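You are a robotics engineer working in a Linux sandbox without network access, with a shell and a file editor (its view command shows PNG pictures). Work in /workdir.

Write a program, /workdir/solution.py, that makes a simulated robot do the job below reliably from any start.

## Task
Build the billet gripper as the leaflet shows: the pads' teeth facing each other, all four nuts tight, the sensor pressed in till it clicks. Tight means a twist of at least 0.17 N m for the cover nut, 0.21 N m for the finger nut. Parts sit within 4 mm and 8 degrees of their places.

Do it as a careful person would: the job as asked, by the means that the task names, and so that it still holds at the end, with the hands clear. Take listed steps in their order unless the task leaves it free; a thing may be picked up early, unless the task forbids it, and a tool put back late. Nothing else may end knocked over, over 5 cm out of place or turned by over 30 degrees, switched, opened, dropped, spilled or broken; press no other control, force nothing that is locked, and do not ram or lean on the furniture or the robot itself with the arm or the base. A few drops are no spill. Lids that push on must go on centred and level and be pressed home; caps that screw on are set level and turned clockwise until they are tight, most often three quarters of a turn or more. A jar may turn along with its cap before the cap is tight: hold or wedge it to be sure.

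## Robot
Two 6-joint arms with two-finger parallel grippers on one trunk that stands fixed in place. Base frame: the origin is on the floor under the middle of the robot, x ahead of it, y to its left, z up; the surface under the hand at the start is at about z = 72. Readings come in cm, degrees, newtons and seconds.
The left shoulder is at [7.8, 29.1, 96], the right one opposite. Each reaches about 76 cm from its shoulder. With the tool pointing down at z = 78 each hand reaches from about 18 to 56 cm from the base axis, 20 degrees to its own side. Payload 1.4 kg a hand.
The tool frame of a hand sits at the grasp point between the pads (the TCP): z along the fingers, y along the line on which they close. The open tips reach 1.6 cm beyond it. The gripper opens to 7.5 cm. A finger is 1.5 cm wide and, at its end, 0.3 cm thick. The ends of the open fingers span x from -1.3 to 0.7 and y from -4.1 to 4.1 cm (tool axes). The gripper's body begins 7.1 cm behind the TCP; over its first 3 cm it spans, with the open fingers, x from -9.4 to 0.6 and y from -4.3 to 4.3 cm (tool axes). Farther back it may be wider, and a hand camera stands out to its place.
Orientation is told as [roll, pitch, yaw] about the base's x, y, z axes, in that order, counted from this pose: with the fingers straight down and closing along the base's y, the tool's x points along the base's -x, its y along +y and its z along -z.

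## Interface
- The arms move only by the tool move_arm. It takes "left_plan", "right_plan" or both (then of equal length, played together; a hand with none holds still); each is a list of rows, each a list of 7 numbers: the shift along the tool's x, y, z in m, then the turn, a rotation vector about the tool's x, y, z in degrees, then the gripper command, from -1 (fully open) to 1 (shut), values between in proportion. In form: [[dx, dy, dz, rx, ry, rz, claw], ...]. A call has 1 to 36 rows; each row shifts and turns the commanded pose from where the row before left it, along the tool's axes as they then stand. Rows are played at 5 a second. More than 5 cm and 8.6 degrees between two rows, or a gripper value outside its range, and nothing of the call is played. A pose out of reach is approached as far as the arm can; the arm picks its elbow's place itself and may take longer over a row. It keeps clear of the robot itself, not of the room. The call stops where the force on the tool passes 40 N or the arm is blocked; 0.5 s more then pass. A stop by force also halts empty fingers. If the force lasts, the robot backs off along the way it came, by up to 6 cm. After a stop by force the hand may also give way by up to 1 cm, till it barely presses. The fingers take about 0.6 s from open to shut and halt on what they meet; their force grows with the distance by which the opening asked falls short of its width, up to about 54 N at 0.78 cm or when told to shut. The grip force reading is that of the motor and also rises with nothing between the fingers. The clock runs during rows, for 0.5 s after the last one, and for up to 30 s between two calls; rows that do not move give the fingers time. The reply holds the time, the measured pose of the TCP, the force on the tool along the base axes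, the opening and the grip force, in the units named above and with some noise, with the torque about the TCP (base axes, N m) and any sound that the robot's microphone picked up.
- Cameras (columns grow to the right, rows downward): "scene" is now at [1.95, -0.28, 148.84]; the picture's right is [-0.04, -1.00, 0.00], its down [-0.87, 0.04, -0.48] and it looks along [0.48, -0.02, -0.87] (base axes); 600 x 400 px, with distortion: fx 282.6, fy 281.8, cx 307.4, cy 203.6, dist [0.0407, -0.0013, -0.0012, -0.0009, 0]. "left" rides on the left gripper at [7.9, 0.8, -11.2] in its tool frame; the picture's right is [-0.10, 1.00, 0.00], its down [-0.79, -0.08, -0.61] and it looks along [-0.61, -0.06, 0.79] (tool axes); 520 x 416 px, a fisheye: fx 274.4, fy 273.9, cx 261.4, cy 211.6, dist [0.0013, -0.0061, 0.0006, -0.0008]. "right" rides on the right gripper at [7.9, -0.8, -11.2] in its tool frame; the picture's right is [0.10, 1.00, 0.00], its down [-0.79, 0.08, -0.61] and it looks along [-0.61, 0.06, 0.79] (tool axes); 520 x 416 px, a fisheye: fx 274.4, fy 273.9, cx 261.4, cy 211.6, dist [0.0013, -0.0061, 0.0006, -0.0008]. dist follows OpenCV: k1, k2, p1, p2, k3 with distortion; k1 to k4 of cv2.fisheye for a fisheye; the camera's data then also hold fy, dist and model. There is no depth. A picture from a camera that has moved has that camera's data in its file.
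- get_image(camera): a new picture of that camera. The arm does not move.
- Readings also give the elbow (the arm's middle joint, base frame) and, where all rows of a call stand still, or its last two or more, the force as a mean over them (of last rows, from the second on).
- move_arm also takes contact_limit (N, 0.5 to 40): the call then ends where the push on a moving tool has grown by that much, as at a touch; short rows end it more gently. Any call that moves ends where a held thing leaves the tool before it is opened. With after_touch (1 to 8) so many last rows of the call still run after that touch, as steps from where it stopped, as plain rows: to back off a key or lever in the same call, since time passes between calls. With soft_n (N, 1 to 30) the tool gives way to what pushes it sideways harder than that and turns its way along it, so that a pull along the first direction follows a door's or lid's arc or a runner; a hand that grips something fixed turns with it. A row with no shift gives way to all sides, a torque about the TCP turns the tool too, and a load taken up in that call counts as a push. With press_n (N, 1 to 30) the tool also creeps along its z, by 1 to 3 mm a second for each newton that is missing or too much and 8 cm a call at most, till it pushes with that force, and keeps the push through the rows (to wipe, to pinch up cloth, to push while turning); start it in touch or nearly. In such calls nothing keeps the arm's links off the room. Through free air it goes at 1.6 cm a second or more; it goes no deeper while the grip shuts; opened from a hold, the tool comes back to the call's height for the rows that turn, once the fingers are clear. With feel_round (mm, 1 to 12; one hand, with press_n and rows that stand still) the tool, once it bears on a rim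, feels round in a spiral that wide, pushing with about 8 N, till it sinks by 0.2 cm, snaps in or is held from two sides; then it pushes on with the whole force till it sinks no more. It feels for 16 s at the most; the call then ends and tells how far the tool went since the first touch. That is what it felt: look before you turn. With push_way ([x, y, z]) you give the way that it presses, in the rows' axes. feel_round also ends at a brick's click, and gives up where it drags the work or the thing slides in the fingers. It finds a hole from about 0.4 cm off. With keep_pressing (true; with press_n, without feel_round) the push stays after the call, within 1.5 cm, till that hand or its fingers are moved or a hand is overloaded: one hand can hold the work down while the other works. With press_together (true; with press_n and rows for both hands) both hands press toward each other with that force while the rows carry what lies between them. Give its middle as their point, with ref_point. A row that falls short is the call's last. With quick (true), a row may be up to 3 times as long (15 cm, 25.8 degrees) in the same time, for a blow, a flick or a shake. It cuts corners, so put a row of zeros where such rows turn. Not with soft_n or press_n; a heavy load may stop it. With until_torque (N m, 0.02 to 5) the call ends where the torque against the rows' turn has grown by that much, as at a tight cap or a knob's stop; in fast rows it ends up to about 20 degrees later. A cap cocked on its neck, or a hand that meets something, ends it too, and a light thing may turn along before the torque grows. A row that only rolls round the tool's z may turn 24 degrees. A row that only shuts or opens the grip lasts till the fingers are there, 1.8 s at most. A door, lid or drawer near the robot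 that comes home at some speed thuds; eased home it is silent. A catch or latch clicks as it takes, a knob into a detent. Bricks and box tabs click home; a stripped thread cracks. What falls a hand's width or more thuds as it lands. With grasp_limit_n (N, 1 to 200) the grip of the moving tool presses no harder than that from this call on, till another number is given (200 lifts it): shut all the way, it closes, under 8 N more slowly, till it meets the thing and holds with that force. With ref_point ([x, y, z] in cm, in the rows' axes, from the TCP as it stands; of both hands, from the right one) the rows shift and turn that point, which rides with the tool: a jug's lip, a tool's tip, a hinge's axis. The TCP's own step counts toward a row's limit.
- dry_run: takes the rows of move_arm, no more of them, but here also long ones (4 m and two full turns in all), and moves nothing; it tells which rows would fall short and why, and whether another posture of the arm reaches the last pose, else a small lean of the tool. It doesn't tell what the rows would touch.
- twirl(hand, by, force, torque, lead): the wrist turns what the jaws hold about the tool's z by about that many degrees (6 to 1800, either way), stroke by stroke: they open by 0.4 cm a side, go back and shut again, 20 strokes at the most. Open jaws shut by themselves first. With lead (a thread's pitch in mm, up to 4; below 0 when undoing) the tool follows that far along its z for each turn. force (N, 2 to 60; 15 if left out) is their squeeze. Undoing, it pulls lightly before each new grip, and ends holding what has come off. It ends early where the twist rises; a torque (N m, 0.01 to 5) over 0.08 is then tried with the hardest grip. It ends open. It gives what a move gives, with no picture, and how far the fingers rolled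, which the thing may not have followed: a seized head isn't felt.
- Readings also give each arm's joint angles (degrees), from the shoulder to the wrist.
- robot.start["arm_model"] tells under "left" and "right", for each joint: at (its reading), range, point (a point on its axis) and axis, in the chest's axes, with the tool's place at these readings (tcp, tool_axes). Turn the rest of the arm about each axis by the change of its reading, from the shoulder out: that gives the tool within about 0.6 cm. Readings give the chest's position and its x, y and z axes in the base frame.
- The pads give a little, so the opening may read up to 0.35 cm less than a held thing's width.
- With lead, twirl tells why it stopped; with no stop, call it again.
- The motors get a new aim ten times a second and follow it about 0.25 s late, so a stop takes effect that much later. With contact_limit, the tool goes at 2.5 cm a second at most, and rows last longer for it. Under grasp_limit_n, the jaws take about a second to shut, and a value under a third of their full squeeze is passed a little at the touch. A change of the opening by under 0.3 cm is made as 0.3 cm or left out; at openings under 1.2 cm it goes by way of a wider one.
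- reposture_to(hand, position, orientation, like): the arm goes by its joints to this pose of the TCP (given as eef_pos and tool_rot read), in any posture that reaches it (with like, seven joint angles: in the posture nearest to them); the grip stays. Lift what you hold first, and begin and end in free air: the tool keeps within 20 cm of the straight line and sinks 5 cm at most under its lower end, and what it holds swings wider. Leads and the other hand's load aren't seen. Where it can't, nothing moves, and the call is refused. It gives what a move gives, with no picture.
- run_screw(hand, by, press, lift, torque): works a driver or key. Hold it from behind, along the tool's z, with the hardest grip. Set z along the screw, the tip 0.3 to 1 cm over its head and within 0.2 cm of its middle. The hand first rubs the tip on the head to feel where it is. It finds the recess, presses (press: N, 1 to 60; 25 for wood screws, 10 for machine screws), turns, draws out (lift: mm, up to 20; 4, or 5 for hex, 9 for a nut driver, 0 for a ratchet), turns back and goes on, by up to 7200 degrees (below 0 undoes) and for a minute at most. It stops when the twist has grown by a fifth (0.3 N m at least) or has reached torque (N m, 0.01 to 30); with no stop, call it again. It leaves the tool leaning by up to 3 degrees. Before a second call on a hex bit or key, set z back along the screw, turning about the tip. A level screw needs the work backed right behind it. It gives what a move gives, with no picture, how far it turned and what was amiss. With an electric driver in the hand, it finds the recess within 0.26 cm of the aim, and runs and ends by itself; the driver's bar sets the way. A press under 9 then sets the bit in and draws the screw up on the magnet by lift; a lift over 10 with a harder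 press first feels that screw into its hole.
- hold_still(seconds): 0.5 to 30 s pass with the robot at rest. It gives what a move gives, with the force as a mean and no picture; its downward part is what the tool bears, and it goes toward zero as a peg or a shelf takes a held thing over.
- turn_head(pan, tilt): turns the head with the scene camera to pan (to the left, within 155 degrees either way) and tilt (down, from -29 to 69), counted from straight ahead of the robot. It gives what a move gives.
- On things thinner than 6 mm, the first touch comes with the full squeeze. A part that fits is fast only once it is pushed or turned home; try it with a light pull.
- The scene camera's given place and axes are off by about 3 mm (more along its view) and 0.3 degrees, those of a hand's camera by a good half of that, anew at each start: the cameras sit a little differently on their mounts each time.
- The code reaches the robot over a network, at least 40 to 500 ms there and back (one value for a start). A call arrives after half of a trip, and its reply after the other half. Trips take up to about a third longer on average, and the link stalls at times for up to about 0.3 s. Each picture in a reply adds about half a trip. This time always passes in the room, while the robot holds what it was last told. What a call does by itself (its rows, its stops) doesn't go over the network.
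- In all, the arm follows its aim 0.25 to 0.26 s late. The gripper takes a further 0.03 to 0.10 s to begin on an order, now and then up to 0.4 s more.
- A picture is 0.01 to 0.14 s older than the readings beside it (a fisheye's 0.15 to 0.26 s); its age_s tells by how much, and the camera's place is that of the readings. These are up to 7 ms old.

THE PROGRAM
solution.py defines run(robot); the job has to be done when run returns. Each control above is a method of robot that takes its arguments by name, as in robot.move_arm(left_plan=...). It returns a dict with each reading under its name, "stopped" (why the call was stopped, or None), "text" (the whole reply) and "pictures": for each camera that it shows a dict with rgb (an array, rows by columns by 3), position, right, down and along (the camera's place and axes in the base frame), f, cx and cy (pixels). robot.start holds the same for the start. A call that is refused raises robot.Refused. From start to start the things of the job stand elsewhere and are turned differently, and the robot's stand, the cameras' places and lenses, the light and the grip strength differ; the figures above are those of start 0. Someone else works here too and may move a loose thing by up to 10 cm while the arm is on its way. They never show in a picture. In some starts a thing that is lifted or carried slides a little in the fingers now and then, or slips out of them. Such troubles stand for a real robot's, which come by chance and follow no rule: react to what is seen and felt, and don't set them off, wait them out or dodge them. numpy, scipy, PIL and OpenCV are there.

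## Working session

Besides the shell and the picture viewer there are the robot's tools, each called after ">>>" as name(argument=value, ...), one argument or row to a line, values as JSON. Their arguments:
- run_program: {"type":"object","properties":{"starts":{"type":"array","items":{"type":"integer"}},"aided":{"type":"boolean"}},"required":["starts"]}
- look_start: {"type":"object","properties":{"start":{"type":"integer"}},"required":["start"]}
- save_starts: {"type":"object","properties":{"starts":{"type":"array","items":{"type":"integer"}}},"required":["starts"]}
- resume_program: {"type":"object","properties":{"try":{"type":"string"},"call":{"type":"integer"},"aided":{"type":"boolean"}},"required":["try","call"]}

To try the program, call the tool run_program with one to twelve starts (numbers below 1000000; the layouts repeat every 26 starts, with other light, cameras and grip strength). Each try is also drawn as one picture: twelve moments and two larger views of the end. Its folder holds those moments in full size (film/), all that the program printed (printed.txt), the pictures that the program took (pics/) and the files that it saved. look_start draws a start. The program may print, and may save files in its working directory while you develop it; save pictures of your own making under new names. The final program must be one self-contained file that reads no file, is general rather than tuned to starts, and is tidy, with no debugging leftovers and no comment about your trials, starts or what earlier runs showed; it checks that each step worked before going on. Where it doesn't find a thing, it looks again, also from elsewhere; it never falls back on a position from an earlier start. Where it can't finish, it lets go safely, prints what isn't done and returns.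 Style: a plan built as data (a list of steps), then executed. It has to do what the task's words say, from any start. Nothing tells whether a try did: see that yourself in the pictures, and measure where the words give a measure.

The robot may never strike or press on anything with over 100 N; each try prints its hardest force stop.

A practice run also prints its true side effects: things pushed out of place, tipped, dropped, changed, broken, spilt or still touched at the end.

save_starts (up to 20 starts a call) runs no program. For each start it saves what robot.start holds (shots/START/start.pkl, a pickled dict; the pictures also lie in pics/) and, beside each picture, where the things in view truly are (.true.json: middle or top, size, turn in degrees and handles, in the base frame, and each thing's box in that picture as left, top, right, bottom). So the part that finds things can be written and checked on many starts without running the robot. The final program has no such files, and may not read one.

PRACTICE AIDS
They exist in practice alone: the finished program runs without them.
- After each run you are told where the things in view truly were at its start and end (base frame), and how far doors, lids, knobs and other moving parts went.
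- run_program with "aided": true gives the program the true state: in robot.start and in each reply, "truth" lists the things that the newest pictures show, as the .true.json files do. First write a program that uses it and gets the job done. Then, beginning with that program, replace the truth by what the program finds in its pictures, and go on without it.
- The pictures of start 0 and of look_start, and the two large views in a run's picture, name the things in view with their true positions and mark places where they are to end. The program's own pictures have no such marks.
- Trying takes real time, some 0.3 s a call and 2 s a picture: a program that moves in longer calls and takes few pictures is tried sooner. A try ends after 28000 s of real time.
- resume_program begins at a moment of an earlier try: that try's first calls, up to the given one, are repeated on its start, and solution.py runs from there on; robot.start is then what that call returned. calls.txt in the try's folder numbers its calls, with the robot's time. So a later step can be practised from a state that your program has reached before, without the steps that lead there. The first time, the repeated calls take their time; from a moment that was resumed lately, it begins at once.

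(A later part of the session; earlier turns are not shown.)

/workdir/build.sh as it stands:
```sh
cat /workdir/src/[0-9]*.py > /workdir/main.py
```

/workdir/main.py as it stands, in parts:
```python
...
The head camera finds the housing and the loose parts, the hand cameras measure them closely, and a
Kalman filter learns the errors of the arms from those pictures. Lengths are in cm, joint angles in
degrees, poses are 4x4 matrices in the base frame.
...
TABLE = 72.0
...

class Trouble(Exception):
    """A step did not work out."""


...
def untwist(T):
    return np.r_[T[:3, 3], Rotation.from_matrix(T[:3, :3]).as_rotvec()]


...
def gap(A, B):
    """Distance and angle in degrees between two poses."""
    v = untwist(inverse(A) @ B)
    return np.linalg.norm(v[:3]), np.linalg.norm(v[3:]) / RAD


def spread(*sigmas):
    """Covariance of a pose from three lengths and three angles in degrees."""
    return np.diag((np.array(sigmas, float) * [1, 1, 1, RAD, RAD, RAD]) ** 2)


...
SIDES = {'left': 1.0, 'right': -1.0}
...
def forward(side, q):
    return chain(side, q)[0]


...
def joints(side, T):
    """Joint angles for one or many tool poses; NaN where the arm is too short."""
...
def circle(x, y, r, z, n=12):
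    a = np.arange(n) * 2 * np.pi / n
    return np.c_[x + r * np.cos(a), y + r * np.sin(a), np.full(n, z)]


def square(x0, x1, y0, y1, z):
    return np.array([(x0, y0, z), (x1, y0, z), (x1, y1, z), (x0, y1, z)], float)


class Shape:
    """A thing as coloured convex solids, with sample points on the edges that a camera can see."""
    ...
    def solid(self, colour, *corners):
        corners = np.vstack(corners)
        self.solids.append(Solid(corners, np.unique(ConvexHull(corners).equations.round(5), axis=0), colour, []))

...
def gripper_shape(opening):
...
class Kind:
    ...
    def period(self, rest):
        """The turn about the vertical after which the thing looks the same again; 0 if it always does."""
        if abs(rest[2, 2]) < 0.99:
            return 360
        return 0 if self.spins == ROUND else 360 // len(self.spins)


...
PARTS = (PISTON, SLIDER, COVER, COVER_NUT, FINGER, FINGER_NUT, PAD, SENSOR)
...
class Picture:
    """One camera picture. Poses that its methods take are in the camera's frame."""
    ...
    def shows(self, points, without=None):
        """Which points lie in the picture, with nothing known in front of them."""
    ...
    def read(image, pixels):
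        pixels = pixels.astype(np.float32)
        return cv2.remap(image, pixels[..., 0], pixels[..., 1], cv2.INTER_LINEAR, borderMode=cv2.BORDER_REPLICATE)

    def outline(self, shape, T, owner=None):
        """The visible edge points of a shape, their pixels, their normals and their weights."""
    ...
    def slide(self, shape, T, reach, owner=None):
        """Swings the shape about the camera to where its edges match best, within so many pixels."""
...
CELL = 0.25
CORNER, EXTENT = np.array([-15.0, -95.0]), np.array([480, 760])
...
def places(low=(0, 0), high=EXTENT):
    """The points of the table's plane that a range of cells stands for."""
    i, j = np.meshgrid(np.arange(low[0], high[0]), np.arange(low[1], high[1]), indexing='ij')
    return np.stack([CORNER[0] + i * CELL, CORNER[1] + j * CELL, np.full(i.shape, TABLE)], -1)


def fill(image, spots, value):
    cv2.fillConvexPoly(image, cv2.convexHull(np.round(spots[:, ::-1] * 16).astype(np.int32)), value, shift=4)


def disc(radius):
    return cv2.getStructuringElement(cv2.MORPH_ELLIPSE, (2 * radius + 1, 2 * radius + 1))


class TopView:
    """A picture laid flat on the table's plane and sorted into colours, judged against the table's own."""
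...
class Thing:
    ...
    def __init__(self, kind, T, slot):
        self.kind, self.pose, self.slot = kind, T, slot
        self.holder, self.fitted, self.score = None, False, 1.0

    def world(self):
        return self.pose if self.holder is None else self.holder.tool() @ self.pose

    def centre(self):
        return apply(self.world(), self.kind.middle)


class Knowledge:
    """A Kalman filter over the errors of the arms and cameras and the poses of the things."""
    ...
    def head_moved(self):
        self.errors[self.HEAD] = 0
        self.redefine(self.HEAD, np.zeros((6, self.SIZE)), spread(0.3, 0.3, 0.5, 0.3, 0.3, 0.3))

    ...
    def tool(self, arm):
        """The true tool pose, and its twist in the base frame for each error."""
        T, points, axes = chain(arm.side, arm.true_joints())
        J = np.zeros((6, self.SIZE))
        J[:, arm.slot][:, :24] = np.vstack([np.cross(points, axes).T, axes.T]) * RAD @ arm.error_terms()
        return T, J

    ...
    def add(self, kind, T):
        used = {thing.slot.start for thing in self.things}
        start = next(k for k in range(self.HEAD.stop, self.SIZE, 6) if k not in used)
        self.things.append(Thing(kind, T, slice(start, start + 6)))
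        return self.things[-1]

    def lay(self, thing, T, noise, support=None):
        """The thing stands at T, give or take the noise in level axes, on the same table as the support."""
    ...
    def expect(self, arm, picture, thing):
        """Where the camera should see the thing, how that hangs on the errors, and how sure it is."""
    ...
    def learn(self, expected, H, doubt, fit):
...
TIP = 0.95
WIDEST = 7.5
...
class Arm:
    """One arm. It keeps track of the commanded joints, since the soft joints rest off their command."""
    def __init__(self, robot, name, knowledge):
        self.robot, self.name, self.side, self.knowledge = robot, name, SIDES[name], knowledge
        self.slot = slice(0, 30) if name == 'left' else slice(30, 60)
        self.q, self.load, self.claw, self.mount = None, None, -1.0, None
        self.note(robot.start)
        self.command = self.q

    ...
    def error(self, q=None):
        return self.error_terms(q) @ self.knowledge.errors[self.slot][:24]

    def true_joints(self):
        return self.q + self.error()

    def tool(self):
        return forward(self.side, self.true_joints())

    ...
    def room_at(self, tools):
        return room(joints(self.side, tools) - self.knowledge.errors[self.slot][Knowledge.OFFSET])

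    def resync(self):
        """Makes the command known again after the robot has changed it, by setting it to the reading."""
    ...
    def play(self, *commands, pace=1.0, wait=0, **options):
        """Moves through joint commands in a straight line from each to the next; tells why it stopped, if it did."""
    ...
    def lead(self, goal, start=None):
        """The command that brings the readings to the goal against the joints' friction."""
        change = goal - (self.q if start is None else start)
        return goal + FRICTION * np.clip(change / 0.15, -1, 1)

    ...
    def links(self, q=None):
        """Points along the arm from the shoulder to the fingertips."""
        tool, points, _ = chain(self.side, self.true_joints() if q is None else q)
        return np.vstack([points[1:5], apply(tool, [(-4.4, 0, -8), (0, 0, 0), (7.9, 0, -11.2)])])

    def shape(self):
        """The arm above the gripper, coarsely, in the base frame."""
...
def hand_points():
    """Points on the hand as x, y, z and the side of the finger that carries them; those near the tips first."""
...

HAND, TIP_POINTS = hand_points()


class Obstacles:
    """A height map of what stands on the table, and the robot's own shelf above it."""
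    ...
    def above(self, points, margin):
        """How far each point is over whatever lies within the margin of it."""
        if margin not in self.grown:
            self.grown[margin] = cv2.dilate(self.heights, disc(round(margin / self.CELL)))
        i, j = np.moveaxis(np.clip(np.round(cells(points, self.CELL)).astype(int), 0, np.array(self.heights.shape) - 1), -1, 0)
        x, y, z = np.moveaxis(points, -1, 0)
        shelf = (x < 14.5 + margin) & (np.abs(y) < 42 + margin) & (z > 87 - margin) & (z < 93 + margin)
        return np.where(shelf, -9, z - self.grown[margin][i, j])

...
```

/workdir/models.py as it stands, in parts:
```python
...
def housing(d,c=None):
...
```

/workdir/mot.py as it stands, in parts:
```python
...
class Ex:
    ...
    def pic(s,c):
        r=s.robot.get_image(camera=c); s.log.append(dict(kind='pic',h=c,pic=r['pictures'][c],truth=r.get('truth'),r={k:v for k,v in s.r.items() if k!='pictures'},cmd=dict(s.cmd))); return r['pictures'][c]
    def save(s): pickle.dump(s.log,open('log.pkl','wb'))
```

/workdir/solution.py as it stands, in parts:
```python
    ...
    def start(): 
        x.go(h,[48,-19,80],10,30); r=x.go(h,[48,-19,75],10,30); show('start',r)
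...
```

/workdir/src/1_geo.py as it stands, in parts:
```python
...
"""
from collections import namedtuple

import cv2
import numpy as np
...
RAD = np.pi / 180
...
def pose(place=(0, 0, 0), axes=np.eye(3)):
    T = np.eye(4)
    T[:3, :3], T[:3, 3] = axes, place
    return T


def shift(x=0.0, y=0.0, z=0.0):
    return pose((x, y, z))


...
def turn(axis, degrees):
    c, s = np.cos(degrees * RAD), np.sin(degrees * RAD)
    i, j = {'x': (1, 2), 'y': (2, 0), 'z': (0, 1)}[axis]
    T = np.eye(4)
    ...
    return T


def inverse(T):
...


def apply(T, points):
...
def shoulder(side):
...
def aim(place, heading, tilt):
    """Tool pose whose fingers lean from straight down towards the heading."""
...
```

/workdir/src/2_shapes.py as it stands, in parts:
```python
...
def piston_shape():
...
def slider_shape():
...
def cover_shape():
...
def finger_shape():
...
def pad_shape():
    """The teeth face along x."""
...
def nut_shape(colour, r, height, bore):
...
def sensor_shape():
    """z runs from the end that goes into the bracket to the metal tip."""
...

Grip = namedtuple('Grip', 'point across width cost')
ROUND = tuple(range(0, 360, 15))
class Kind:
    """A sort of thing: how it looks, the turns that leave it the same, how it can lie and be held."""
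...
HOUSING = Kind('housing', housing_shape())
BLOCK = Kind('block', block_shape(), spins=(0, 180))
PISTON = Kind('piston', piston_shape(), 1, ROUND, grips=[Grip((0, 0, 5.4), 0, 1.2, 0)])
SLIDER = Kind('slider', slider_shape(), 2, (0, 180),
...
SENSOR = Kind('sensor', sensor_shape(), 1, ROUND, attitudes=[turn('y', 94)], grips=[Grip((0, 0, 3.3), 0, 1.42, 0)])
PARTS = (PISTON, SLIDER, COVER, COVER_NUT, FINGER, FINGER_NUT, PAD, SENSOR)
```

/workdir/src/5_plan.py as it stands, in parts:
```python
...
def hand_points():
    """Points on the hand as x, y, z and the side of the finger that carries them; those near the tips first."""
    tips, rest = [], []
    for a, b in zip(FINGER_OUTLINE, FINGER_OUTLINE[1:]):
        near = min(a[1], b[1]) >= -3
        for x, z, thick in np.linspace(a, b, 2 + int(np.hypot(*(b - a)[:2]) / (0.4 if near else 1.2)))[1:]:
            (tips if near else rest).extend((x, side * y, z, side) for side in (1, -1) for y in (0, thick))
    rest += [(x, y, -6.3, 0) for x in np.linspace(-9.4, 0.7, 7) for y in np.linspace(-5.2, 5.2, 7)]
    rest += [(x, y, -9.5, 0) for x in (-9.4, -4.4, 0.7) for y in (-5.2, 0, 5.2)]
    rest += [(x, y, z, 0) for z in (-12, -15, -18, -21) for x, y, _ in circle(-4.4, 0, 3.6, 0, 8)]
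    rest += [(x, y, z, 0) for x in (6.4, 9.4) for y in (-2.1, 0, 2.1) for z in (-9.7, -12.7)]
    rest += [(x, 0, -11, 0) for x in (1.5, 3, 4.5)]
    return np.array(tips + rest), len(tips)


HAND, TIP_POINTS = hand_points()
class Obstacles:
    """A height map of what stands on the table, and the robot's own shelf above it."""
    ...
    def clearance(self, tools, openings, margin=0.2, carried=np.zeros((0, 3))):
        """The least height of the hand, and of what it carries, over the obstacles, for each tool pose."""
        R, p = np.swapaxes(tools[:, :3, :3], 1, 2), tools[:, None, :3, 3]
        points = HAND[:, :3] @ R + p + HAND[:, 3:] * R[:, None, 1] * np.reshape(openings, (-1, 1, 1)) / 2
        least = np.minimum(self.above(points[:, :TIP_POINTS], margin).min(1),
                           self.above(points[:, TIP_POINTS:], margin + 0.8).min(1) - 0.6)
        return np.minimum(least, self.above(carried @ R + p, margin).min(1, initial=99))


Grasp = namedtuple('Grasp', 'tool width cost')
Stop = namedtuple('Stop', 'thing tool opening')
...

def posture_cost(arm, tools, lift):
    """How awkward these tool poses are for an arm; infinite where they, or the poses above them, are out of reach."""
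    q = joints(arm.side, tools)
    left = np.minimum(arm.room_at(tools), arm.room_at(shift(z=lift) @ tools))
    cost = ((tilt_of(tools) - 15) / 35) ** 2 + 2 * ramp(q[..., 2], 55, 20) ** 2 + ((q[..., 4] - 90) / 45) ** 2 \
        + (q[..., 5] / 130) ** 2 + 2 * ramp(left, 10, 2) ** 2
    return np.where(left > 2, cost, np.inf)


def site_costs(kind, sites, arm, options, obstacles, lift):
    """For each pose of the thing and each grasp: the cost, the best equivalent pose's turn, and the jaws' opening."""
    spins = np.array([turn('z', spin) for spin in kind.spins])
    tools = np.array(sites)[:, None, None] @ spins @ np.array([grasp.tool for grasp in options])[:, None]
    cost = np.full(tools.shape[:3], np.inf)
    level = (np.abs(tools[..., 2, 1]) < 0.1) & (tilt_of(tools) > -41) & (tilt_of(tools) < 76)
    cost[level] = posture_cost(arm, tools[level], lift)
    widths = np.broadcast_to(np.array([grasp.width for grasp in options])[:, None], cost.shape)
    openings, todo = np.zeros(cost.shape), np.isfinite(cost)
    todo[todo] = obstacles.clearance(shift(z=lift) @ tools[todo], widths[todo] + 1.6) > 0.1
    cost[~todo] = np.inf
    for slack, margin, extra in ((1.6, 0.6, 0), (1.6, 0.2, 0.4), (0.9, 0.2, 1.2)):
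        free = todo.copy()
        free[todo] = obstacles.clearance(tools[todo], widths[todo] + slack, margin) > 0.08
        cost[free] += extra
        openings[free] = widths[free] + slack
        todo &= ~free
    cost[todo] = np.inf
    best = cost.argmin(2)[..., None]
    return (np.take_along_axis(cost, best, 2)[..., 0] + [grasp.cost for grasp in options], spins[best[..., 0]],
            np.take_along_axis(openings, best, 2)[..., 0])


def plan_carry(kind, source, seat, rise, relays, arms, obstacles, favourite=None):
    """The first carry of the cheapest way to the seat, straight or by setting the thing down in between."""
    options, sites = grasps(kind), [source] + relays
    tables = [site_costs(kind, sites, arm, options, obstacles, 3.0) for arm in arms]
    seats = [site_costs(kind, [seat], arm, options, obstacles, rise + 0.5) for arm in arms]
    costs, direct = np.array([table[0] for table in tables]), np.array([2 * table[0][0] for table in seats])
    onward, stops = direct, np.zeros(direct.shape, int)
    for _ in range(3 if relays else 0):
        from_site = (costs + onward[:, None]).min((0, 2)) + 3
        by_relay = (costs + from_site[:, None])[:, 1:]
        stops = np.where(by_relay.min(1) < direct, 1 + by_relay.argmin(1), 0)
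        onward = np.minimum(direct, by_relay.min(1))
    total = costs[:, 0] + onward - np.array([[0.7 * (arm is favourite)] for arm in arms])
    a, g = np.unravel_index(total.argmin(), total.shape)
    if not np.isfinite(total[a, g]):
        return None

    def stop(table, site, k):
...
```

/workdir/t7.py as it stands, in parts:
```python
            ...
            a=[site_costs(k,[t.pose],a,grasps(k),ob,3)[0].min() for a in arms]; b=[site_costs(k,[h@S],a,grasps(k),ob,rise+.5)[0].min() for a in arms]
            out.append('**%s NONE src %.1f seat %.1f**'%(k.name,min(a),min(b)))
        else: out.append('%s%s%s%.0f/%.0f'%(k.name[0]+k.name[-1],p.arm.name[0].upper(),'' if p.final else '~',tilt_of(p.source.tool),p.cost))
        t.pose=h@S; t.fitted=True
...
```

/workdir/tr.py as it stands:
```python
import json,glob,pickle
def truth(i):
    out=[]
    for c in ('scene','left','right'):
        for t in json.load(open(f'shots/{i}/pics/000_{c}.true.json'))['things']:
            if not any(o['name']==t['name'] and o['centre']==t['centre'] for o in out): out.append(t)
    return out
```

View /workdir/v/a.png

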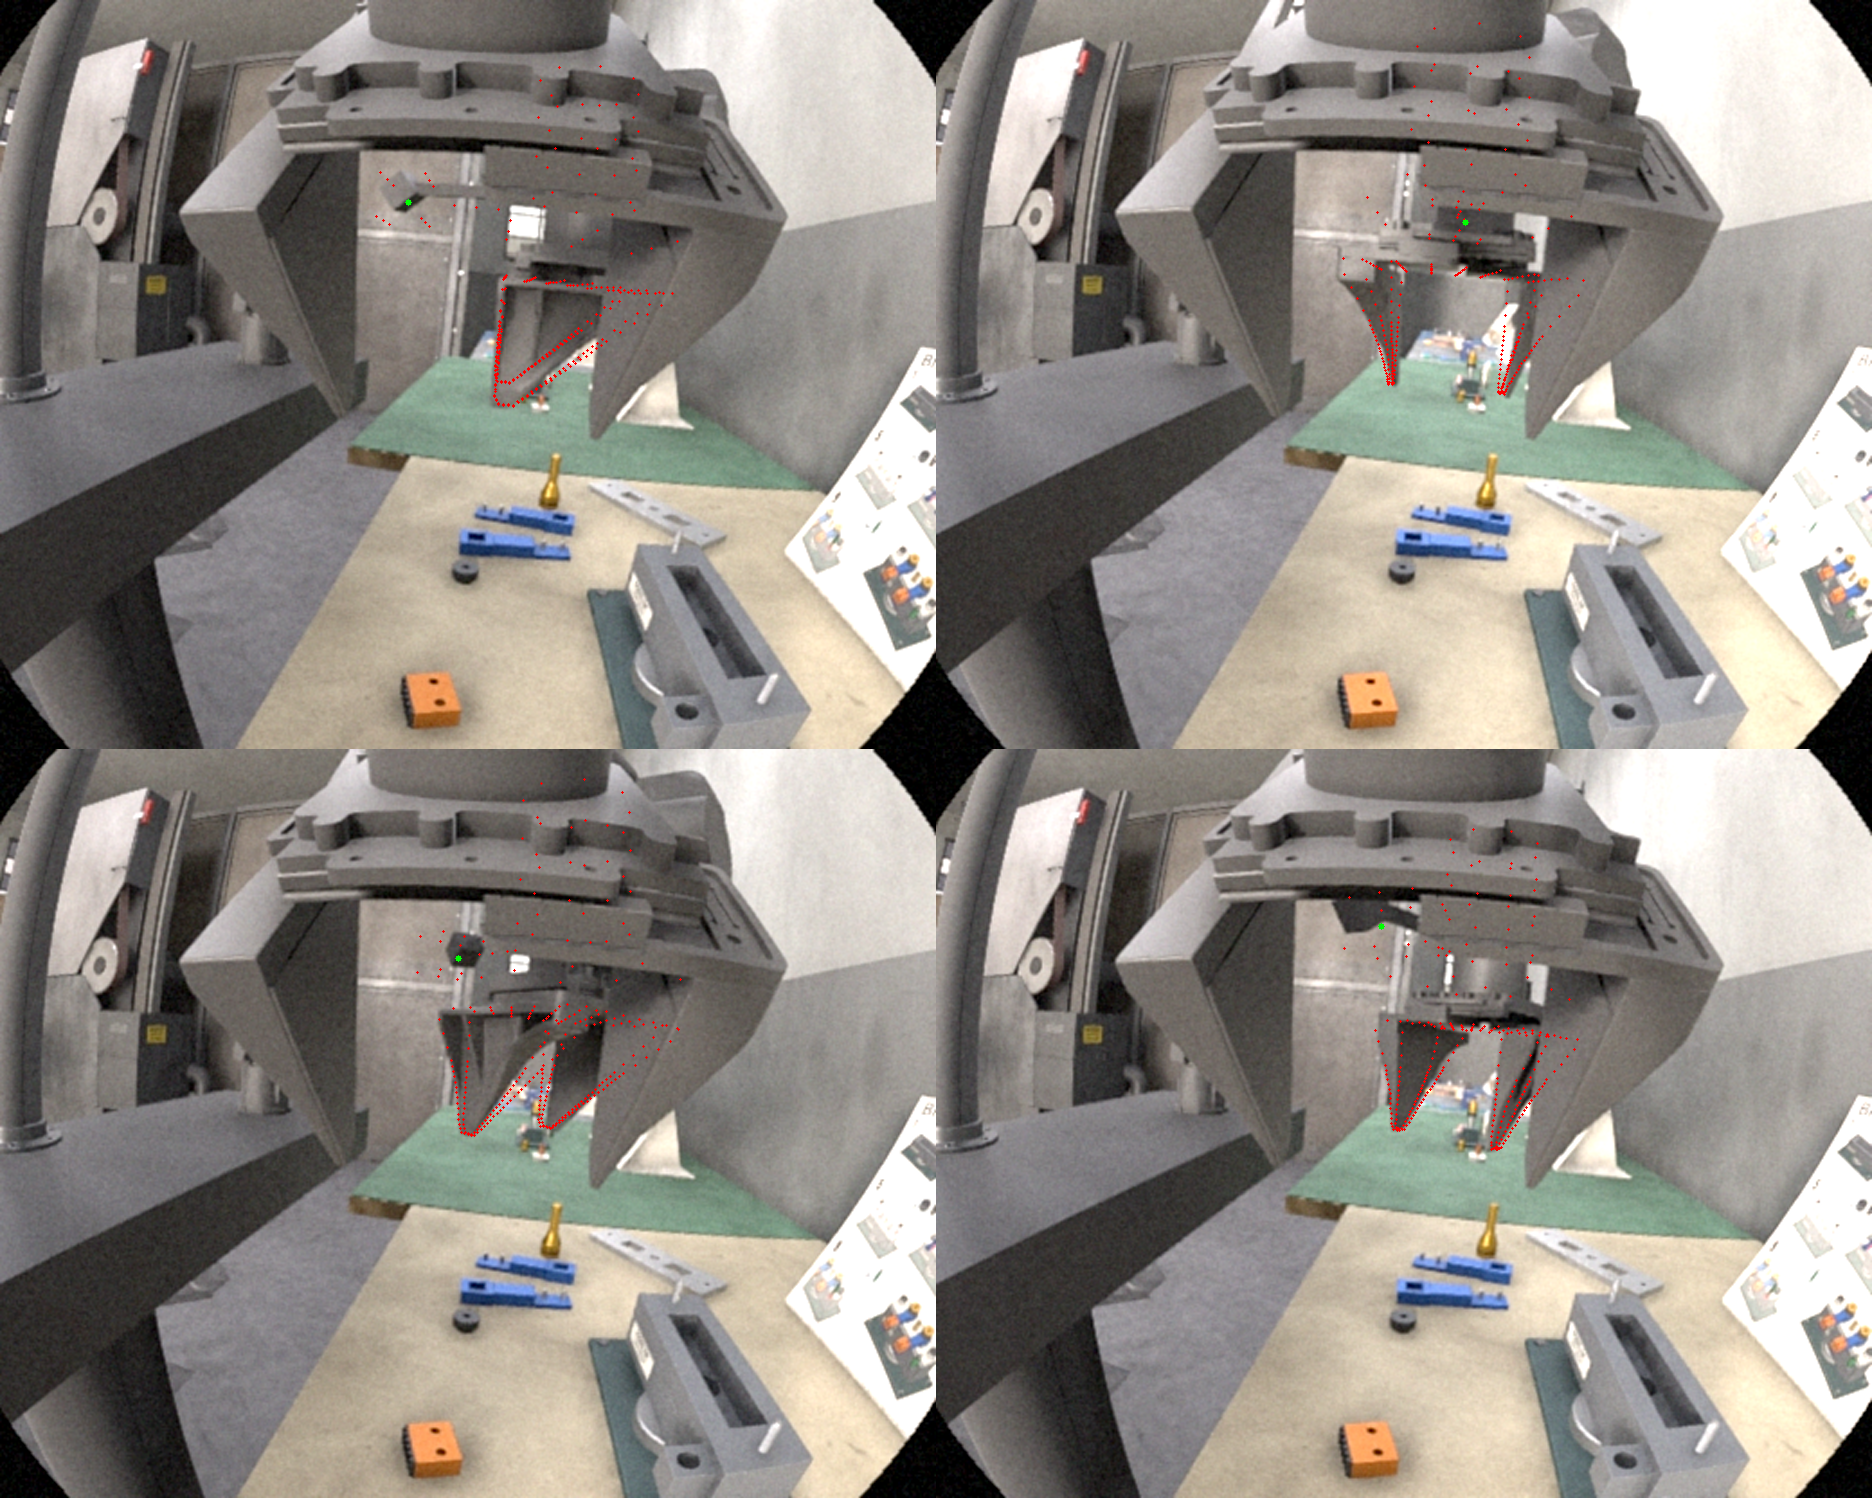

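```bash
cd /workdir; python - <<'E'
import re
s=open('src/2_shapes.py').read()
s=s.replace("Grip = namedtuple('Grip', 'point across width cost')","""# A grip closes through a point of the thing, along its y turned by `across`. A skewed grip lets the thing
# swing round as the jaws shut. `short` is how far over its seat it has to be let go; None: not for seating.
Grip = namedtuple('Grip', 'point across width cost skew short', defaults=(0, 0, 0))""")
i=s.index("PISTON = Kind"); j=s.index("PARTS = (")
s=s[:i]+'''PISTON = Kind('piston', piston_shape(), 1, ROUND, grips=[Grip((0, 0, 5.4), 0, 1.2)])
SLIDER = Kind('slider', slider_shape(), 2, (0, 180), grips=[
    Grip((0, 0, 3.05), 0, 2.1), Grip((0, 0, 3.05), 90, 2.74),
    *(Grip((0, 0, 5.2), across, 0.72, 2, short=None) for across in range(0, 180, 15))])
COVER = Kind('cover', cover_shape(), 1, (0, 180), grips=[
    *(Grip((x, 0, 0.9), 0, 5.6, abs(x) / 2) for x in (0, -2, 2, -4, 4)), Grip((0, 0, 1.2), 90, 4.58, 6, short=0.6),
    *(Grip((x, 0, 0.9), 0, 5.6, 4 + abs(x) / 2, short=None) for x in (-6, 6))])
COVER_NUT = Kind('cover nut', nut_shape('dark', 1.2, 1.4, 0.33), 2, ROUND, grips=[Grip((0, 0, 1.05), 0, 2.4)])
FINGER = Kind('finger', finger_shape(), 2, grips=[
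    Grip((0, 3.96, 0.95), 90, 2.78), Grip((0, 0.2, 0.95), 90, 2.16, short=None),
    *(Grip((0, 0.2, 0.95), 90, 2.16, 2 + abs(skew) / 20, skew, None) for skew in (-40, -20, 20, 40)),
    *(Grip((0, -2.74, 1.45), across, 0.46, 6, short=None) for across in (-30, 0, 30))])
FINGER_NUT = Kind('finger nut', nut_shape('yellow', 1.6, 1.5, 0.42), 2, ROUND, grips=[Grip((0, 0, 1.05), 0, 3.2)])
PAD = Kind('pad', pad_shape(), 2, grips=[
    Grip((0, 0, 1.0), 90, 3.0), Grip((-0.2, 0, 1.0), 0, 3.4, 0.3),
    *(Grip((0, 0, 1.0), across, width, 2 + abs(skew) / 20, skew, None)
      for across, width in ((90, 3.0), (0, 3.4)) for skew in (-30, -15, 15, 30))])
SENSOR = Kind('sensor', sensor_shape(), 1, ROUND, attitudes=[turn('y', 94)], grips=[
    Grip((0, 0, 3.3), 0, 1.42), *(Grip((0, 0, 3.3), 0, 1.42, 2 + abs(skew) / 20, skew, None) for skew in (-45, -25, 25, 45))])
'''+s[j:]
open('src/2_shapes.py','w').write(s)
s=open('src/5_plan.py').read()
s=s.replace("rest += [(x, y, z, 0) for x in (6.4, 9.4) for y in (-2.1, 0, 2.1) for z in (-9.7, -12.7)]","rest += [(x, y, z, 0) for x, z in ((8.8, -10.5), (7, -11.9), (10.1, -12.3), (8.4, -13.6)) for y in (-1.7, 0, 1.7)]")
s=s.replace("rest += [(x, 0, -11, 0) for x in (1.5, 3, 4.5)]","rest += [(x, 0, -11.6, 0) for x in (1.5, 3, 4.5, 6)]")
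s=s.replace("margin + 0.8).min(1) - 0.6)","margin + 0.6).min(1) - 0.3)")
i=s.index("Grasp = namedtuple"); j=s.index("def posture_cost")
s=s[:i]+'''# `tool` is the tool's pose in the thing's frame before the jaws shut, `held` the same afterwards.
Grasp = namedtuple('Grasp', 'tool held span grip')
Stop = namedtuple('Stop', 'thing tool opening')
Carry = namedtuple('Carry', 'cost arm grasp source target final')


def tilt_of(tools):
    return np.arctan2(-tools[..., 2, 0], -tools[..., 2, 2]) / RAD


def level(tools):
    """Whether the jaws close along the level, with the fingers leaning no more than the hand's shape allows."""
    return (np.abs(tools[..., 2, 1]) < 0.1) & (tilt_of(tools) > -41) & (tilt_of(tools) < 76)


def grasps(kind):
    """All the ways to hold a thing that keep the fingertips off the table."""
    options = []
    flips = (0,) if len(kind.spins) > 1 and all(rest[2, 2] > 0.99 for rest in kind.rests) else (0, 180)
    for grip, flip, lean in product(kind.grips, flips, range(-180, 180, 5)):
        held = pose(grip.point) @ turn('z', grip.across) @ aim((0, 0, 0), flip, lean) @ shift(z=-TIP)
        for rest in kind.rests:
            if level(rest @ held):
                low = apply(rest @ held, HAND[:TIP_POINTS, :3])[:, 2].min()
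                held = inverse(rest) @ shift(z=max(0.14 - low, 0)) @ rest @ held
                pivot = inverse(rest) @ pose(apply(rest, grip.point))
                span = (grip.width + 2.4 * np.sin(abs(grip.skew) * RAD)) / np.cos(grip.skew * RAD)
                options.append(Grasp(pivot @ turn('z', grip.skew) @ inverse(pivot) @ held, held, min(span, 5.9), grip))
                break
    return options


'''+s[j:]
i=s.index("def site_costs")
s=s[:i]+'''def site_costs(kind, sites, arm, options, obstacles, lift):
    """For each pose of the thing and each grasp: the cost, the best equivalent pose's turn, and the jaws' opening."""
    spins = np.array([turn('z', spin) for spin in kind.spins])
    tools = np.array(sites)[:, None, None] @ spins @ np.array([grasp.tool for grasp in options])[:, None]
    cost, todo = np.full(tools.shape[:3], np.inf), level(tools)
    cost[todo] = posture_cost(arm, tools[todo], lift)
    if len(sites) > 1:
        cost[(cost > 4) | (cost > cost.min(2, keepdims=True))] = np.inf
    spans = np.broadcast_to(np.array([grasp.span for grasp in options])[:, None], cost.shape)
    openings, todo = np.zeros(cost.shape), np.isfinite(cost)
    todo[todo] = obstacles.clearance(shift(z=lift) @ tools[todo], spans[todo] + 1.6) > 0.1
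    cost[~todo] = np.inf
    for slack, margin, extra in ((1.6, 0.6, 0), (1.6, 0.2, 0.4), (0.9, 0.2, 1.2)):
        free = todo.copy()
        free[todo] = obstacles.clearance(tools[todo], spans[todo] + slack, margin) > 0.05
        cost[free] += extra
        openings[free] = spans[free] + slack
        todo &= ~free
    cost[todo] = np.inf
    best = cost.argmin(2)[..., None]
    return (np.take_along_axis(cost, best, 2)[..., 0] + [grasp.grip.cost / 2 for grasp in options],
            spins[best[..., 0]], np.take_along_axis(openings, best, 2)[..., 0])


def plan_carry(kind, source, seat, rise, relays, arms, obstacles, favourite=None):
    """The first carry of the cheapest way to the seat, straight or by setting the thing down in between."""
    options = grasps(kind)
    after = [grasp._replace(tool=grasp.held, span=grasp.grip.width) for grasp in options]
    starts = [site_costs(kind, [source], arm, options, obstacles, 2.5) for arm in arms]
    ends = [site_costs(kind, [seat], arm, after, obstacles, rise + 0.3) for arm in arms]
    direct = np.array([2 * end[0][0] for end in ends]) + [np.inf if grasp.grip.short is None else 0 for grasp in options]
    onward, via = direct, np.full(direct.shape, -1)
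    if relays:
        stops = [site_costs(kind, relays, arm, after, obstacles, 3.0) for arm in arms]
        costs = np.array([stop[0] for stop in stops])
        for _ in range(3):
            by_relay = costs + (costs + onward[:, None]).min((0, 2))[:, None] + 3
            via = np.where(by_relay.min(1) < direct, by_relay.argmin(1), -1)
            onward = np.minimum(direct, by_relay.min(1))
    total = np.array([start[0][0] - 0.7 * (arm is favourite) for start, arm in zip(starts, arms)]) + onward
    a, g = np.unravel_index(total.argmin(), total.shape)
    if not np.isfinite(total[a, g]):
        return None

    def stop(table, site, k, grasp):
        T = site @ table[1][k, g]
        return Stop(T, T @ grasp.tool, table[2][k, g])

    k = via[a, g]
    target = stop(ends[a], seat, 0, after[g]) if k < 0 else stop(stops[a], relays[k], k, after[g])
    return Carry(total[a, g], arms[a], options[g], stop(starts[a], source, 0, options[g]), target, k < 0)

'''
open('src/5_plan.py','w').write(s)
s=open('src/1_geo.py').read()
s=s.replace("from collections import namedtuple\n","from collections import namedtuple\nfrom itertools import product\n")
open('src/1_geo.py','w').write(s)
s=open('t7.py').read()
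s=s.replace("out.append('**%s NONE src %.1f seat %.1f**'%(k.name,min(a),min(b)))","o2=Obstacles([o for o in K.things if o.fitted or o.kind in(HOUSING,BLOCK)],[],72); c=[site_costs(k,[t.pose],a,grasps(k),o2,2.5)[0].min() for a in arms]; out.append('**%s NONE src %.1f (alone %.1f) seat %.1f at %s r%.0f yaw%.0f rel%s**'%(k.name,min(a),min(c),min(b),t.centre()[:2].round(),min(np.hypot(*(t.centre()-shoulder(g))[:2]) for g in(1,-1)),np.arctan2(*t.pose[1::-1,2*(k is SENSOR)])/RAD,apply(inverse(h),t.centre())[:2].round()))")
s=s.replace("else: out.append(","elif p.cost>6: out.append(").replace("tilt_of(p.source.tool),p.cost))","tilt_of(p.source.tool),p.cost)+('(g%.1f)'%p.grasp.grip.cost if p.grasp.grip.cost>1.9 else ''))")
open('t7.py','w').write(s)
E
sh build.sh; python t7.py $(seq 0 25)
```

```text
0 srR~45/7(g2.0) srR-29/9 11s
1 crL~35/11(g6.0) srL~14/10 9s
2 srR-29/8 9s
3 srR~65/10(g2.0) frL~40/7 srL~49/17(g4.2) 11s
4 crL50/6 frL~40/10(g4.0) pdR~20/7(g3.5) srR-29/7 12s
5 srL~4/16(g4.2) 8s
6 srL~45/7(g2.0) **sensor NONE src inf (alone inf) seat 2.8 at [ 76. -16.] r71 yaw-107 rel[ 25. -24.]** 10s
7 pdR~40/8(g3.5) srR-29/8 12s
8 srL60/6 srR50/6 crL~30/12(g6.0) srR-29/9 4s
9 srL~40/7(g2.0) frL~35/10(g4.0) srR-19/8 16s
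10 crR~50/7 srR~16/11 6s
11 srR-29/7 14s
12 srR~51/17(g3.2) 7s
13 srR-29/9 13s
14 srL-29/12 13s
15 srR~65/10(g2.0) **finger nut NONE src inf (alone inf) seat 0.0 at [58.  8.] r57 yaw38 rel[ 7. -6.]** srL~19/11 10s
16 crR~50/7(g2.0) srR~9/11 6s
17 srR~24/12 3s
18 **cover NONE src 0.1 (alone 0.1) seat 4.8 at [54. 31.] r48 yaw45 rel[-7. 32.]** **finger nut NONE src inf (alone inf) seat 0.4 at [54. -2.] r55 yaw55 rel[-7. -1.]** srR~21/11 9s
19 srR~9/13 11s
20 srL~45/7(g2.0) **pad NONE src inf (alone inf) seat 0.1 at [43.  1.] r47 yaw-94 rel[-8. -3.]** srR-29/8 13s
21 srR-29/8 16s
22 srR-29/8 16s
23 pdR50/7 srR-24/10 7s
24 crL~25/10(g6.0) ctR55/8 srR~16/10 5s
25 crR50/9(g2.0) ctL55/6 pdR~-20/7 srL-39/8 18s
```

```bash
cd /workdir; python - <<'E'
s=open('src/5_plan.py').read()
s=s.replace("""    spins = np.array([turn('z', spin) for spin in kind.spins])
    tools =""","""    spins = np.array([turn('z', spin) for spin in (kind.spins if abs(sites[0][2, 2]) > 0.9 else (0,))])
    tools =""")
open('src/5_plan.py','w').write(s)
E
cat > src/6_look.py <<'E'

# ---------------------------------------------------------------- looking and getting about

class Bench:
    """The work place: what stands where, how to look at it, and how to get a hand there."""

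    def __init__(self, robot):
        self.robot, self.knowledge = robot, Knowledge()
        self.arms = [Arm(robot, name, self.knowledge) for name in SIDES]
        self.housing, self.top, self.allowed, self.wall = None, None, None, []
        for arm in self.arms:
            arm.mount = inverse(arm.told) @ Picture(self.photo(arm.name)).told
            arm.resync()

    def photo(self, camera):
        return self.robot.get_image(camera=camera)['pictures'][camera]

    def other(self, arm):
        return self.arms[arm is self.arms[0]]

    def loose(self, kind=None):
        return [thing for thing in self.knowledge.things
                if not thing.fitted and thing.holder is None and kind in (None, thing.kind)]

    def obstacles(self, *without):
        things = [thing for thing in self.knowledge.things if thing.holder is None and thing not in without]
        return Obstacles(things, self.wall, TABLE if self.housing is None else self.housing.pose[2, 3])

    # -------- pictures

    def picture(self, arm):
        """A new picture from a hand's camera, or from the head's for None."""
        picture = Picture(self.photo(arm.name if arm else 'scene'))
        picture.arm = arm
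        return picture

    def camera(self, picture):
        return self.knowledge.camera(picture.arm, picture)[0]

    def screen(self, picture, loose=True):
        """Notes what may block the picture's view: the arms and the things known so far."""
        back = inverse(self.camera(picture))
        picture.screens = [(thing, thing.kind.shape, back @ thing.world(), 0.08) for thing in self.knowledge.things
                           if loose or thing.fitted or thing.holder]
        for arm in self.arms:
            picture.screens.append((None, gripper_shape(arm.opening), back @ arm.tool(), 0.15 if picture.arm else 2))
            if arm is not picture.arm:
                picture.screens.append((None, arm.shape(), back, 0.5))
        picture.screens.append((None, SHELF, back, 0.5))

    def measure(self, picture, thing, least=0.45):
        """Fits a thing's edges near where it is expected and learns from that; tells whether it was there."""
        self.screen(picture)
        shape = thing.kind.shape
        expected, H, doubt = self.knowledge.expect(picture.arm, picture, thing)
        points, pixels, _, weights = picture.outline(shape, expected, thing)
        if weights.sum() < 10:
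            return None
        motion = picture.motion(expected, points, pixels)
        blur = np.sqrt(np.einsum('nij,jk,nik->n', motion, doubt, motion).mean())
        fits = [picture.fit(shape, expected, doubt, None, thing, (2.5, 1.5, 1, 0.7, 0.7)[2 * (blur < 1.2):])]
        if blur > 2:
            start = picture.slide(shape, expected, int(min(3 * blur, 45)), thing)
            fits.append(picture.fit(shape, expected, doubt, start, thing, (4, 2.5, 1.5, 1, 0.7, 0.7)[blur < 6:]))
        fit = max(fits, key=lambda fit: fit.quality)
        away = untwist(inverse(expected) @ fit.pose)
        surprise = np.sqrt(away @ np.linalg.solve(doubt, away))
        trace('measure', picture, thing, fit, blur, surprise)
        if fit.quality < least or surprise > 6:
            return False
        self.knowledge.learn(expected, H, doubt, fit)
        return True

    def look(self, arm, *things):
        """Takes a picture and measures the housing, where it is near, and these things in it."""
        picture = self.picture(arm)
        if np.linalg.norm(self.camera(picture)[:3, 3] - self.housing.centre()) < 38:
            self.measure(picture, self.housing)
        return picture, [self.measure(picture, thing) for thing in things]

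    def take_stock(self, picture, centre=None, radius=None):
        """Replaces what is known of the loose things in view by what the picture shows."""
        self.screen(picture, loose=False)
        camera = self.camera(picture)
        view = TopView(picture, camera, self.top, centre, radius)
        inside = np.ones(EXTENT, bool) if centre is None else np.linalg.norm((places() - centre)[..., :2], axis=2) < radius - 3
        known = self.loose()
        for find in view.find(PARTS + (BLOCK,), self.allowed & inside):
            where = apply(find.pose, find.kind.middle)
            clear = picture.shows(apply(inverse(camera) @ find.pose, find.kind.shape.points)).mean()
            twins = [thing for thing in known if thing.kind is find.kind
                     and np.linalg.norm(thing.centre() - where) < 2 + find.kind.size.max() / 4]
            if twins:
                known.remove(twins[0])
                if clear < 0.6 or (twins[0].verified and not picture.arm and np.linalg.norm(twins[0].centre() - where) < 1):
                    continue
            elif find.score < 0.45 or len(self.knowledge.things) >= 24:
                continue
            thing = twins[0] if twins else self.knowledge.add(find.kind, find.pose)
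            self.put(thing, find.pose)
            thing.score = find.score
            thing.verified = bool(picture.arm) and np.linalg.norm(camera[:3, 3] - where) < 30 and clear > 0.6
        for thing in known:
            where, points = thing.centre(), apply(inverse(camera) @ thing.pose, thing.kind.shape.points)
            near = centre is None or np.linalg.norm((where - centre)[:2]) < radius - 3 - thing.kind.size.max() / 2
            if near and picture.shows(points).mean() > 0.8 and (picture.arm or thing.kind is not BLOCK):
                self.knowledge.things.remove(thing)

    def put(self, thing, T, slack=0.6):
        """Notes that a thing rests on the table in the way that is nearest to this pose."""
        rest = max(thing.kind.rests, key=lambda rest: rest[2, 2] * T[2, 2] if thing.kind.spins == ROUND and len(thing.kind.rests) > 1
                   else rest[2, :3] @ T[2, :3])
        axis = 0 if abs(rest[2, 2]) > 0.9 else 2
        heading = (np.arctan2(T[1, axis], T[0, axis]) - np.arctan2(rest[1, axis], rest[0, axis])) / RAD
        laid = shift(z=self.housing.pose[2, 3]) @ turn('z', heading if thing.kind.period(rest) else 0) @ rest
        laid = shift(*(apply(T, thing.kind.middle) - apply(laid, thing.kind.middle))[:2]) @ laid
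        self.knowledge.lay(thing, laid, spread(slack, slack, 0.03, 0.1, 0.1, 8 * slack), self.housing)

    # -------- the head's view

    def face(self, point):
        self.robot.turn_head(pan=float(np.arctan2(point[1], point[0]) / RAD),
                             tilt=float(min(np.arctan2(149 - TABLE, np.hypot(*point[:2])) / RAD, 68)))
        self.knowledge.head_moved()

    def find_housing(self):
        for target in (None, (52, 0), (40, -35), (40, 35), (15, -50), (15, 50)):
            if target:
                self.face(target)
            picture = self.picture(None)
            self.screen(picture)
            finds = TopView(picture, picture.told).find([HOUSING])
            if finds and finds[0].score > 0.5:
                self.housing = self.knowledge.add(HOUSING, finds[0].pose)
                self.housing.fitted = True
                self.knowledge.lay(self.housing, finds[0].pose, spread(1, 1, 0.2, 0.02, 0.02, 2))
                return
        raise Trouble('the housing is nowhere to be seen')

    def map_table(self, picture):
        """Finds the extent of the table top and the leaflet that stands on it."""
        self.screen(picture, loose=False)
        view = TopView(picture, self.camera(picture))
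        back, left, _ = np.moveaxis(apply(inverse(self.housing.pose), places()), -1, 0)
        paper = ((view.colours['white'] > 0.5) & (back > 7) & (back < 60) & (np.abs(left) < 38)).astype(np.uint8)
        outlines, _ = cv2.findContours(cv2.morphologyEx(paper, cv2.MORPH_CLOSE, disc(3)), cv2.RETR_EXTERNAL, cv2.CHAIN_APPROX_SIMPLE)
        cv2.drawContours(paper, outlines, -1, 1, -1)
        paper &= cv2.dilate(cv2.morphologyEx(paper, cv2.MORPH_OPEN, disc(15)), disc(8))
        if paper.any():
            spots = cv2.convexHull(np.argwhere(paper))[:, 0]
            fill(paper, spots, 1)
            self.wall = [np.c_[CORNER + spots * CELL, np.full(len(spots), TABLE + 32)]]
        near = (np.abs(back) < 36) & (np.abs(left) < 56)
        bare = cv2.morphologyEx((view.colours['table'] > 0.5).astype(np.uint8), cv2.MORPH_OPEN, disc(6))
        top = np.zeros_like(bare)
        fill(top, np.argwhere((bare > 0) & near & (paper == 0)), 1)
        self.top = (top > 0) & (paper == 0) & (view.seen > 0)
        self.allowed = near & (cv2.erode(paper, disc(10)) == 0) & ((cv2.dilate(top, disc(10)) > 0) | (view.seen == 0))

    def survey(self):
        """With the arms out of the way, sees from the head where everything is."""
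        for arm in self.arms:
            self.park(arm)
        if self.housing is None:
            self.find_housing()
            self.face(apply(self.housing.pose, (-5, 0, 0)))
        picture = self.picture(None)
        self.measure(picture, self.housing, 0.3)
        if self.top is None:
            self.map_table(picture)
        self.take_stock(picture)

    # -------- moving

    def raised(self, arm, T, height):
        """The pose lifted to a height, and drawn in towards the shoulder as far as the reach demands."""
        inward = shoulder(arm.side)[:2] - T[:2, 3]
        for back in np.arange(0, 20, 0.5):
            higher = shift(*(back * inward / np.linalg.norm(inward)), max(height - T[2, 3], 0)) @ T
            if arm.room_at(higher) > 1.5:
                return higher
        return T

    def apart(self, arm, q):
        """The least distance between the two arms' middle lines, with this one at q."""
        lines = [np.linspace(ends[[0, 1, 2, 3, 4, 4]], ends[[1, 2, 3, 4, 5, 6]], 5).reshape(-1, 3)
                 for ends in (arm.links(q), self.other(arm).links())]
        return np.linalg.norm(lines[0][:, None] - lines[1], axis=2).min()

    def travel(self, arm, goal, wait=2):
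        """Takes the tool to a pose in free air, over the obstacles but no higher than they demand."""
        obstacles, start = self.obstacles(), arm.tool()
        carried = np.zeros((0, 3)) if arm.load is None else apply(arm.load.pose, arm.load.kind.shape.points[::3])
        routes = [[self.raised(arm, T, max(start[2, 3], goal[2, 3]) + rise) for T in (start, goal)]
                  for rise in (0, 2, 4, 7, 10, 14, 18, 23)]
        home = aim(shoulder(arm.side) + (28, 0, 4), 0, 10)
        routes += [[self.raised(arm, start, height), home, self.raised(arm, goal, height)] for height in (92, 100)]
        best = None
        for route in routes:
            corners = [arm.true_joints()] + [joints(arm.side, T) for T in route + [goal]]
            if not np.isfinite(corners).all():
                continue
            legs = [np.linspace(a, b, 2 + int(np.abs(b - a).max() / 1.5)) for a, b in zip(corners, corners[1:])]
            tools = [np.array([forward(arm.side, q) for q in leg]) for leg in legs]
            near = gap(start, goal)
            margin, height = (0.4, 0.3) if near[0] < 2.5 and near[1] < 12 else (1.2, 1.0)
            spare = obstacles.clearance(np.vstack(tools[1:-1]), arm.opening, margin, carried).min() - height
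            for leg, end in ((tools[0], 0), (tools[-1], -1)):
                heights = obstacles.clearance(leg, arm.opening, 0.2, carried)
                spare = min(spare, heights.min() - min(heights[end], 0.3) + 0.2)
            if best is None or spare > best[0]:
                best = spare, corners, np.vstack(legs)
            if spare >= 0:
                break
        if best is None or best[0] < -0.8:
            raise Trouble('no free way for the %s hand' % arm.name)
        if min(self.apart(arm, q) for q in best[2][::3]) < 13 and not self.other(arm).parked:
            self.park(self.other(arm))
        readings = [arm.q] + [q - arm.error(q) for q in best[1][1:]]
        arm.parked = False
        why = arm.play(*(arm.lead(b, a) for a, b in zip(readings, readings[1:]) if np.abs(b - a).max() > 0.05),
                       pace=1.0 if arm.load is None else 0.6, wait=wait)
        if why:
            raise Trouble('the %s hand was stopped on its way: %s' % (arm.name, why))
        if np.abs(arm.command - arm.q).max() > 3:
            arm.resync()

    def park(self, arm):
        if not arm.parked:
            arm.parked = True
            self.travel(arm, aim((22, 54 * arm.side, 99), 55 * arm.side, 0), wait=0)
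            arm.parked = True

    def viewpoints(self, arm, point, distance, margin=3.0):
        """Tool poses from which the hand's camera sees a point from this far, with the cost of each."""
        ahead = (7.9 - 0.37 * distance, 0, 0.93 * distance - 11.2)
        tools = np.array([aim(point, heading, tilt) @ shift(*ahead @ -np.eye(3))
                          for heading in range(-180, 180, 10) for tilt in range(-30, 51, 10)])
        costs = posture_cost(arm, tools, 0)
        costs[self.obstacles().clearance(tools, WIDEST, margin) < margin] = np.inf
        return tools[np.isfinite(costs)], costs[np.isfinite(costs)]

    def calibrate(self, arm):
        """Looks at the housing from several sides, which teaches the filter the arm's errors."""
        point = apply(self.housing.pose, (0, 0, 4))
        tools, costs = (np.concatenate(parts) for parts in zip(*(self.viewpoints(arm, point, d, 4.0) for d in (22, 28, 34))))
        angles, chosen = joints(arm.side, tools), []
        for _ in range(min(7, len(tools))):
            novelty = np.min([np.linalg.norm((angles - angles[k]) * [1, 1, 1, 1, 1, 0.6], axis=1) for k in chosen] or [0 * costs], 0)
            distance = np.linalg.norm(tools[:, :3, 3] - point, axis=1)
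            chosen.append(int(np.argmax(novelty - 6 * costs - 1.5 * distance)))
        seen = 0
        while chosen:
            k = chosen.pop(int(np.argmin([np.abs(angles[k] - arm.q).max() for k in chosen])) if seen else 0)
            self.travel(arm, tools[k])
            seen += bool(self.measure(self.picture(arm), self.housing))
        if len(tools) and seen < 3:
            raise Trouble('the %s hand\'s camera does not find the housing' % arm.name)

E
python - <<'E'
s=open('/workdir/src/4_state.py').read()
s=s.replace("self.holder, self.fitted, self.score = None, False, 1.0","self.holder, self.fitted, self.verified, self.score = None, False, False, 1.0")
s=s.replace("self.q, self.load, self.claw, self.mount = None, None, -1.0, None","self.q, self.load, self.claw, self.mount, self.parked = None, None, -1.0, None, False")
open('/workdir/src/4_state.py','w').write(s)
s=open('/workdir/src/5_plan.py').read()
s=s.replace("HAND, TIP_POINTS = hand_points()\n","HAND, TIP_POINTS = hand_points()\nSHELF = Shape()\nSHELF.solid('dark', square(-15, 14.5, -42, 42, 85), square(-15, 14.5, -42, 42, 92))\n")
s=s.replace("(z > 87 - margin) & (z < 93 + margin)","(z > 85 - margin) & (z < 92 + margin)")
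open('/workdir/src/5_plan.py','w').write(s)
s=open('/workdir/src/1_geo.py').read()
s=s.replace('''class Trouble(Exception):''','''def trace(*what):
    pass


class Trouble(Exception):''')
open('/workdir/src/1_geo.py','w').write(s)
E
cat > dev.py <<'E'
"""development helpers: tracing, drawing, state saving"""
import sys,pickle,time,os,traceback
import main
from main import *
np.set_printoptions(precision=2,suppress=True,linewidth=220)
class Spy:
    def __init__(s,robot): s._r=robot; s.calls=0; s.start=robot.start; s.Refused=robot.Refused; s.truth=None; s.npic=0; s.time=0
    def __getattr__(s,n):
        if n.startswith('_'): raise AttributeError(n)
        f=getattr(s._r,n)
        def g(**k):
            r=f(**k); s.calls+=1; s.npic+=n=='get_image'; s.time=r.get('time',s.time)
            if r.get('truth'): s.truth=r['truth']
            extra=[l for l in r['text'].split('\n') if not l.startswith(('left','right','chest','head','time'))]
            if extra and n!='get_image': print('   #%d %s: %s'%(s.calls,n,extra))
            return r
        return g
SPY=[None]; SAVE=[True]
def overlay(picture,items,size=420,gain=1.4):
    a=np.clip(255*(picture.rgb[:,:,::-1]/255.*gain)**0.8,0,255).astype(np.uint8)
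    U=np.vstack([picture.outline(sh,T,o)[1] for sh,T,o in items]+[np.zeros((0,2))]); h,w=a.shape[:2]
    c=(max(0,int(U[:,0].min())-14),max(0,int(U[:,1].min())-14),min(w,int(U[:,0].max())+14),min(h,int(U[:,1].max())+14)) if len(U) else (0,0,w,h)
    k=size/max(c[2]-c[0],c[3]-c[1]); a=cv2.resize(a[c[1]:c[3],c[0]:c[2]],None,fx=k,fy=k,interpolation=cv2.INTER_CUBIC)
    for u in (U-c[:2]+.5)*k-.5: cv2.circle(a,(int(u[0]*16),int(u[1]*16)),13,(0,0,255),-1,cv2.LINE_AA,4)
    return a[::-1,::-1].copy() if picture.fisheye else a
def trace(what,*a):
    c=SPY[0].calls if SPY[0] else 0
    if what=='measure':
        picture,thing,fit,blur,surprise=a
        print('  #%d %s sees %s%s q%.2f n%d blur %.1f surprise %.1f'%(c,picture.arm.name[0] if picture.arm else 'head',thing.kind.name,'(held)' if thing.holder else '',fit.quality,fit.amount,blur,surprise))
        if SAVE[0]:
            os.makedirs('m',exist_ok=True); im=overlay(picture,[(thing.kind.shape,fit.pose,thing)]); cv2.putText(im,'%d q%.2f'%(c,fit.quality),(3,14),0,.5,(0,255,255),1); cv2.imwrite('m/%04d_%s.jpg'%(c,thing.kind.name.replace(' ','')),im)
    else: print('#%d'%c,what,*[np.round(x,2) if isinstance(x,(float,np.floating)) else x for x in a])
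main.trace=trace
def spy(robot): SPY[0]=Spy(robot); return SPY[0]
KINDS={k.name:k for k in PARTS+(HOUSING,BLOCK)}
class P(pickle.Pickler):
    def persistent_id(s,o):
        if isinstance(o,Kind): return o.name
        if isinstance(o,Spy): return 'robot'
class U(pickle.Unpickler):
    def persistent_load(s,i): return SPY[0] if i=='robot' else KINDS[i]
def save(b,tag):
    with open('state_%s.pkl'%tag,'wb') as f: P(f).dump((b,SPY[0].calls))
    print('== saved',tag,'at call',SPY[0].calls,'time',SPY[0].time,'real %.0f'%(time.time()-T0))
def load(run,tag):
    b,c=U(open('/workdir/runs/%s/state_%s.pkl'%(run,tag),'rb')).load()
    if SPY[0]: SPY[0].calls=c
    return b
def heading(T,k=0): return np.arctan2(T[1,k],T[0,k])/RAD
def stock(b):
    print('stock:','; '.join('%s %.2f %s %.0f'%(t.kind.name,t.score,t.centre().round(1),heading(t.world(),2*(t.kind is SENSOR))) for t in b.knowledge.things))
T0=time.time()
E
cat > solution.py <<'E'
import sys; sys.path.insert(0,'/workdir')
from dev import *
def run(robot):
    robot=spy(robot); b=Bench(robot); b.survey(); stock(b); save(b,'survey')
    for a in b.arms:
        b.calibrate(a); b.park(a); print(b.knowledge.errors[a.slot].reshape(5,6), np.sqrt(np.diag(b.knowledge.doubt))[a.slot].reshape(5,6)[[0,4]])
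    print(b.housing.pose); save(b,'cal')
E
sh build.sh
```

```text
(no output)
```

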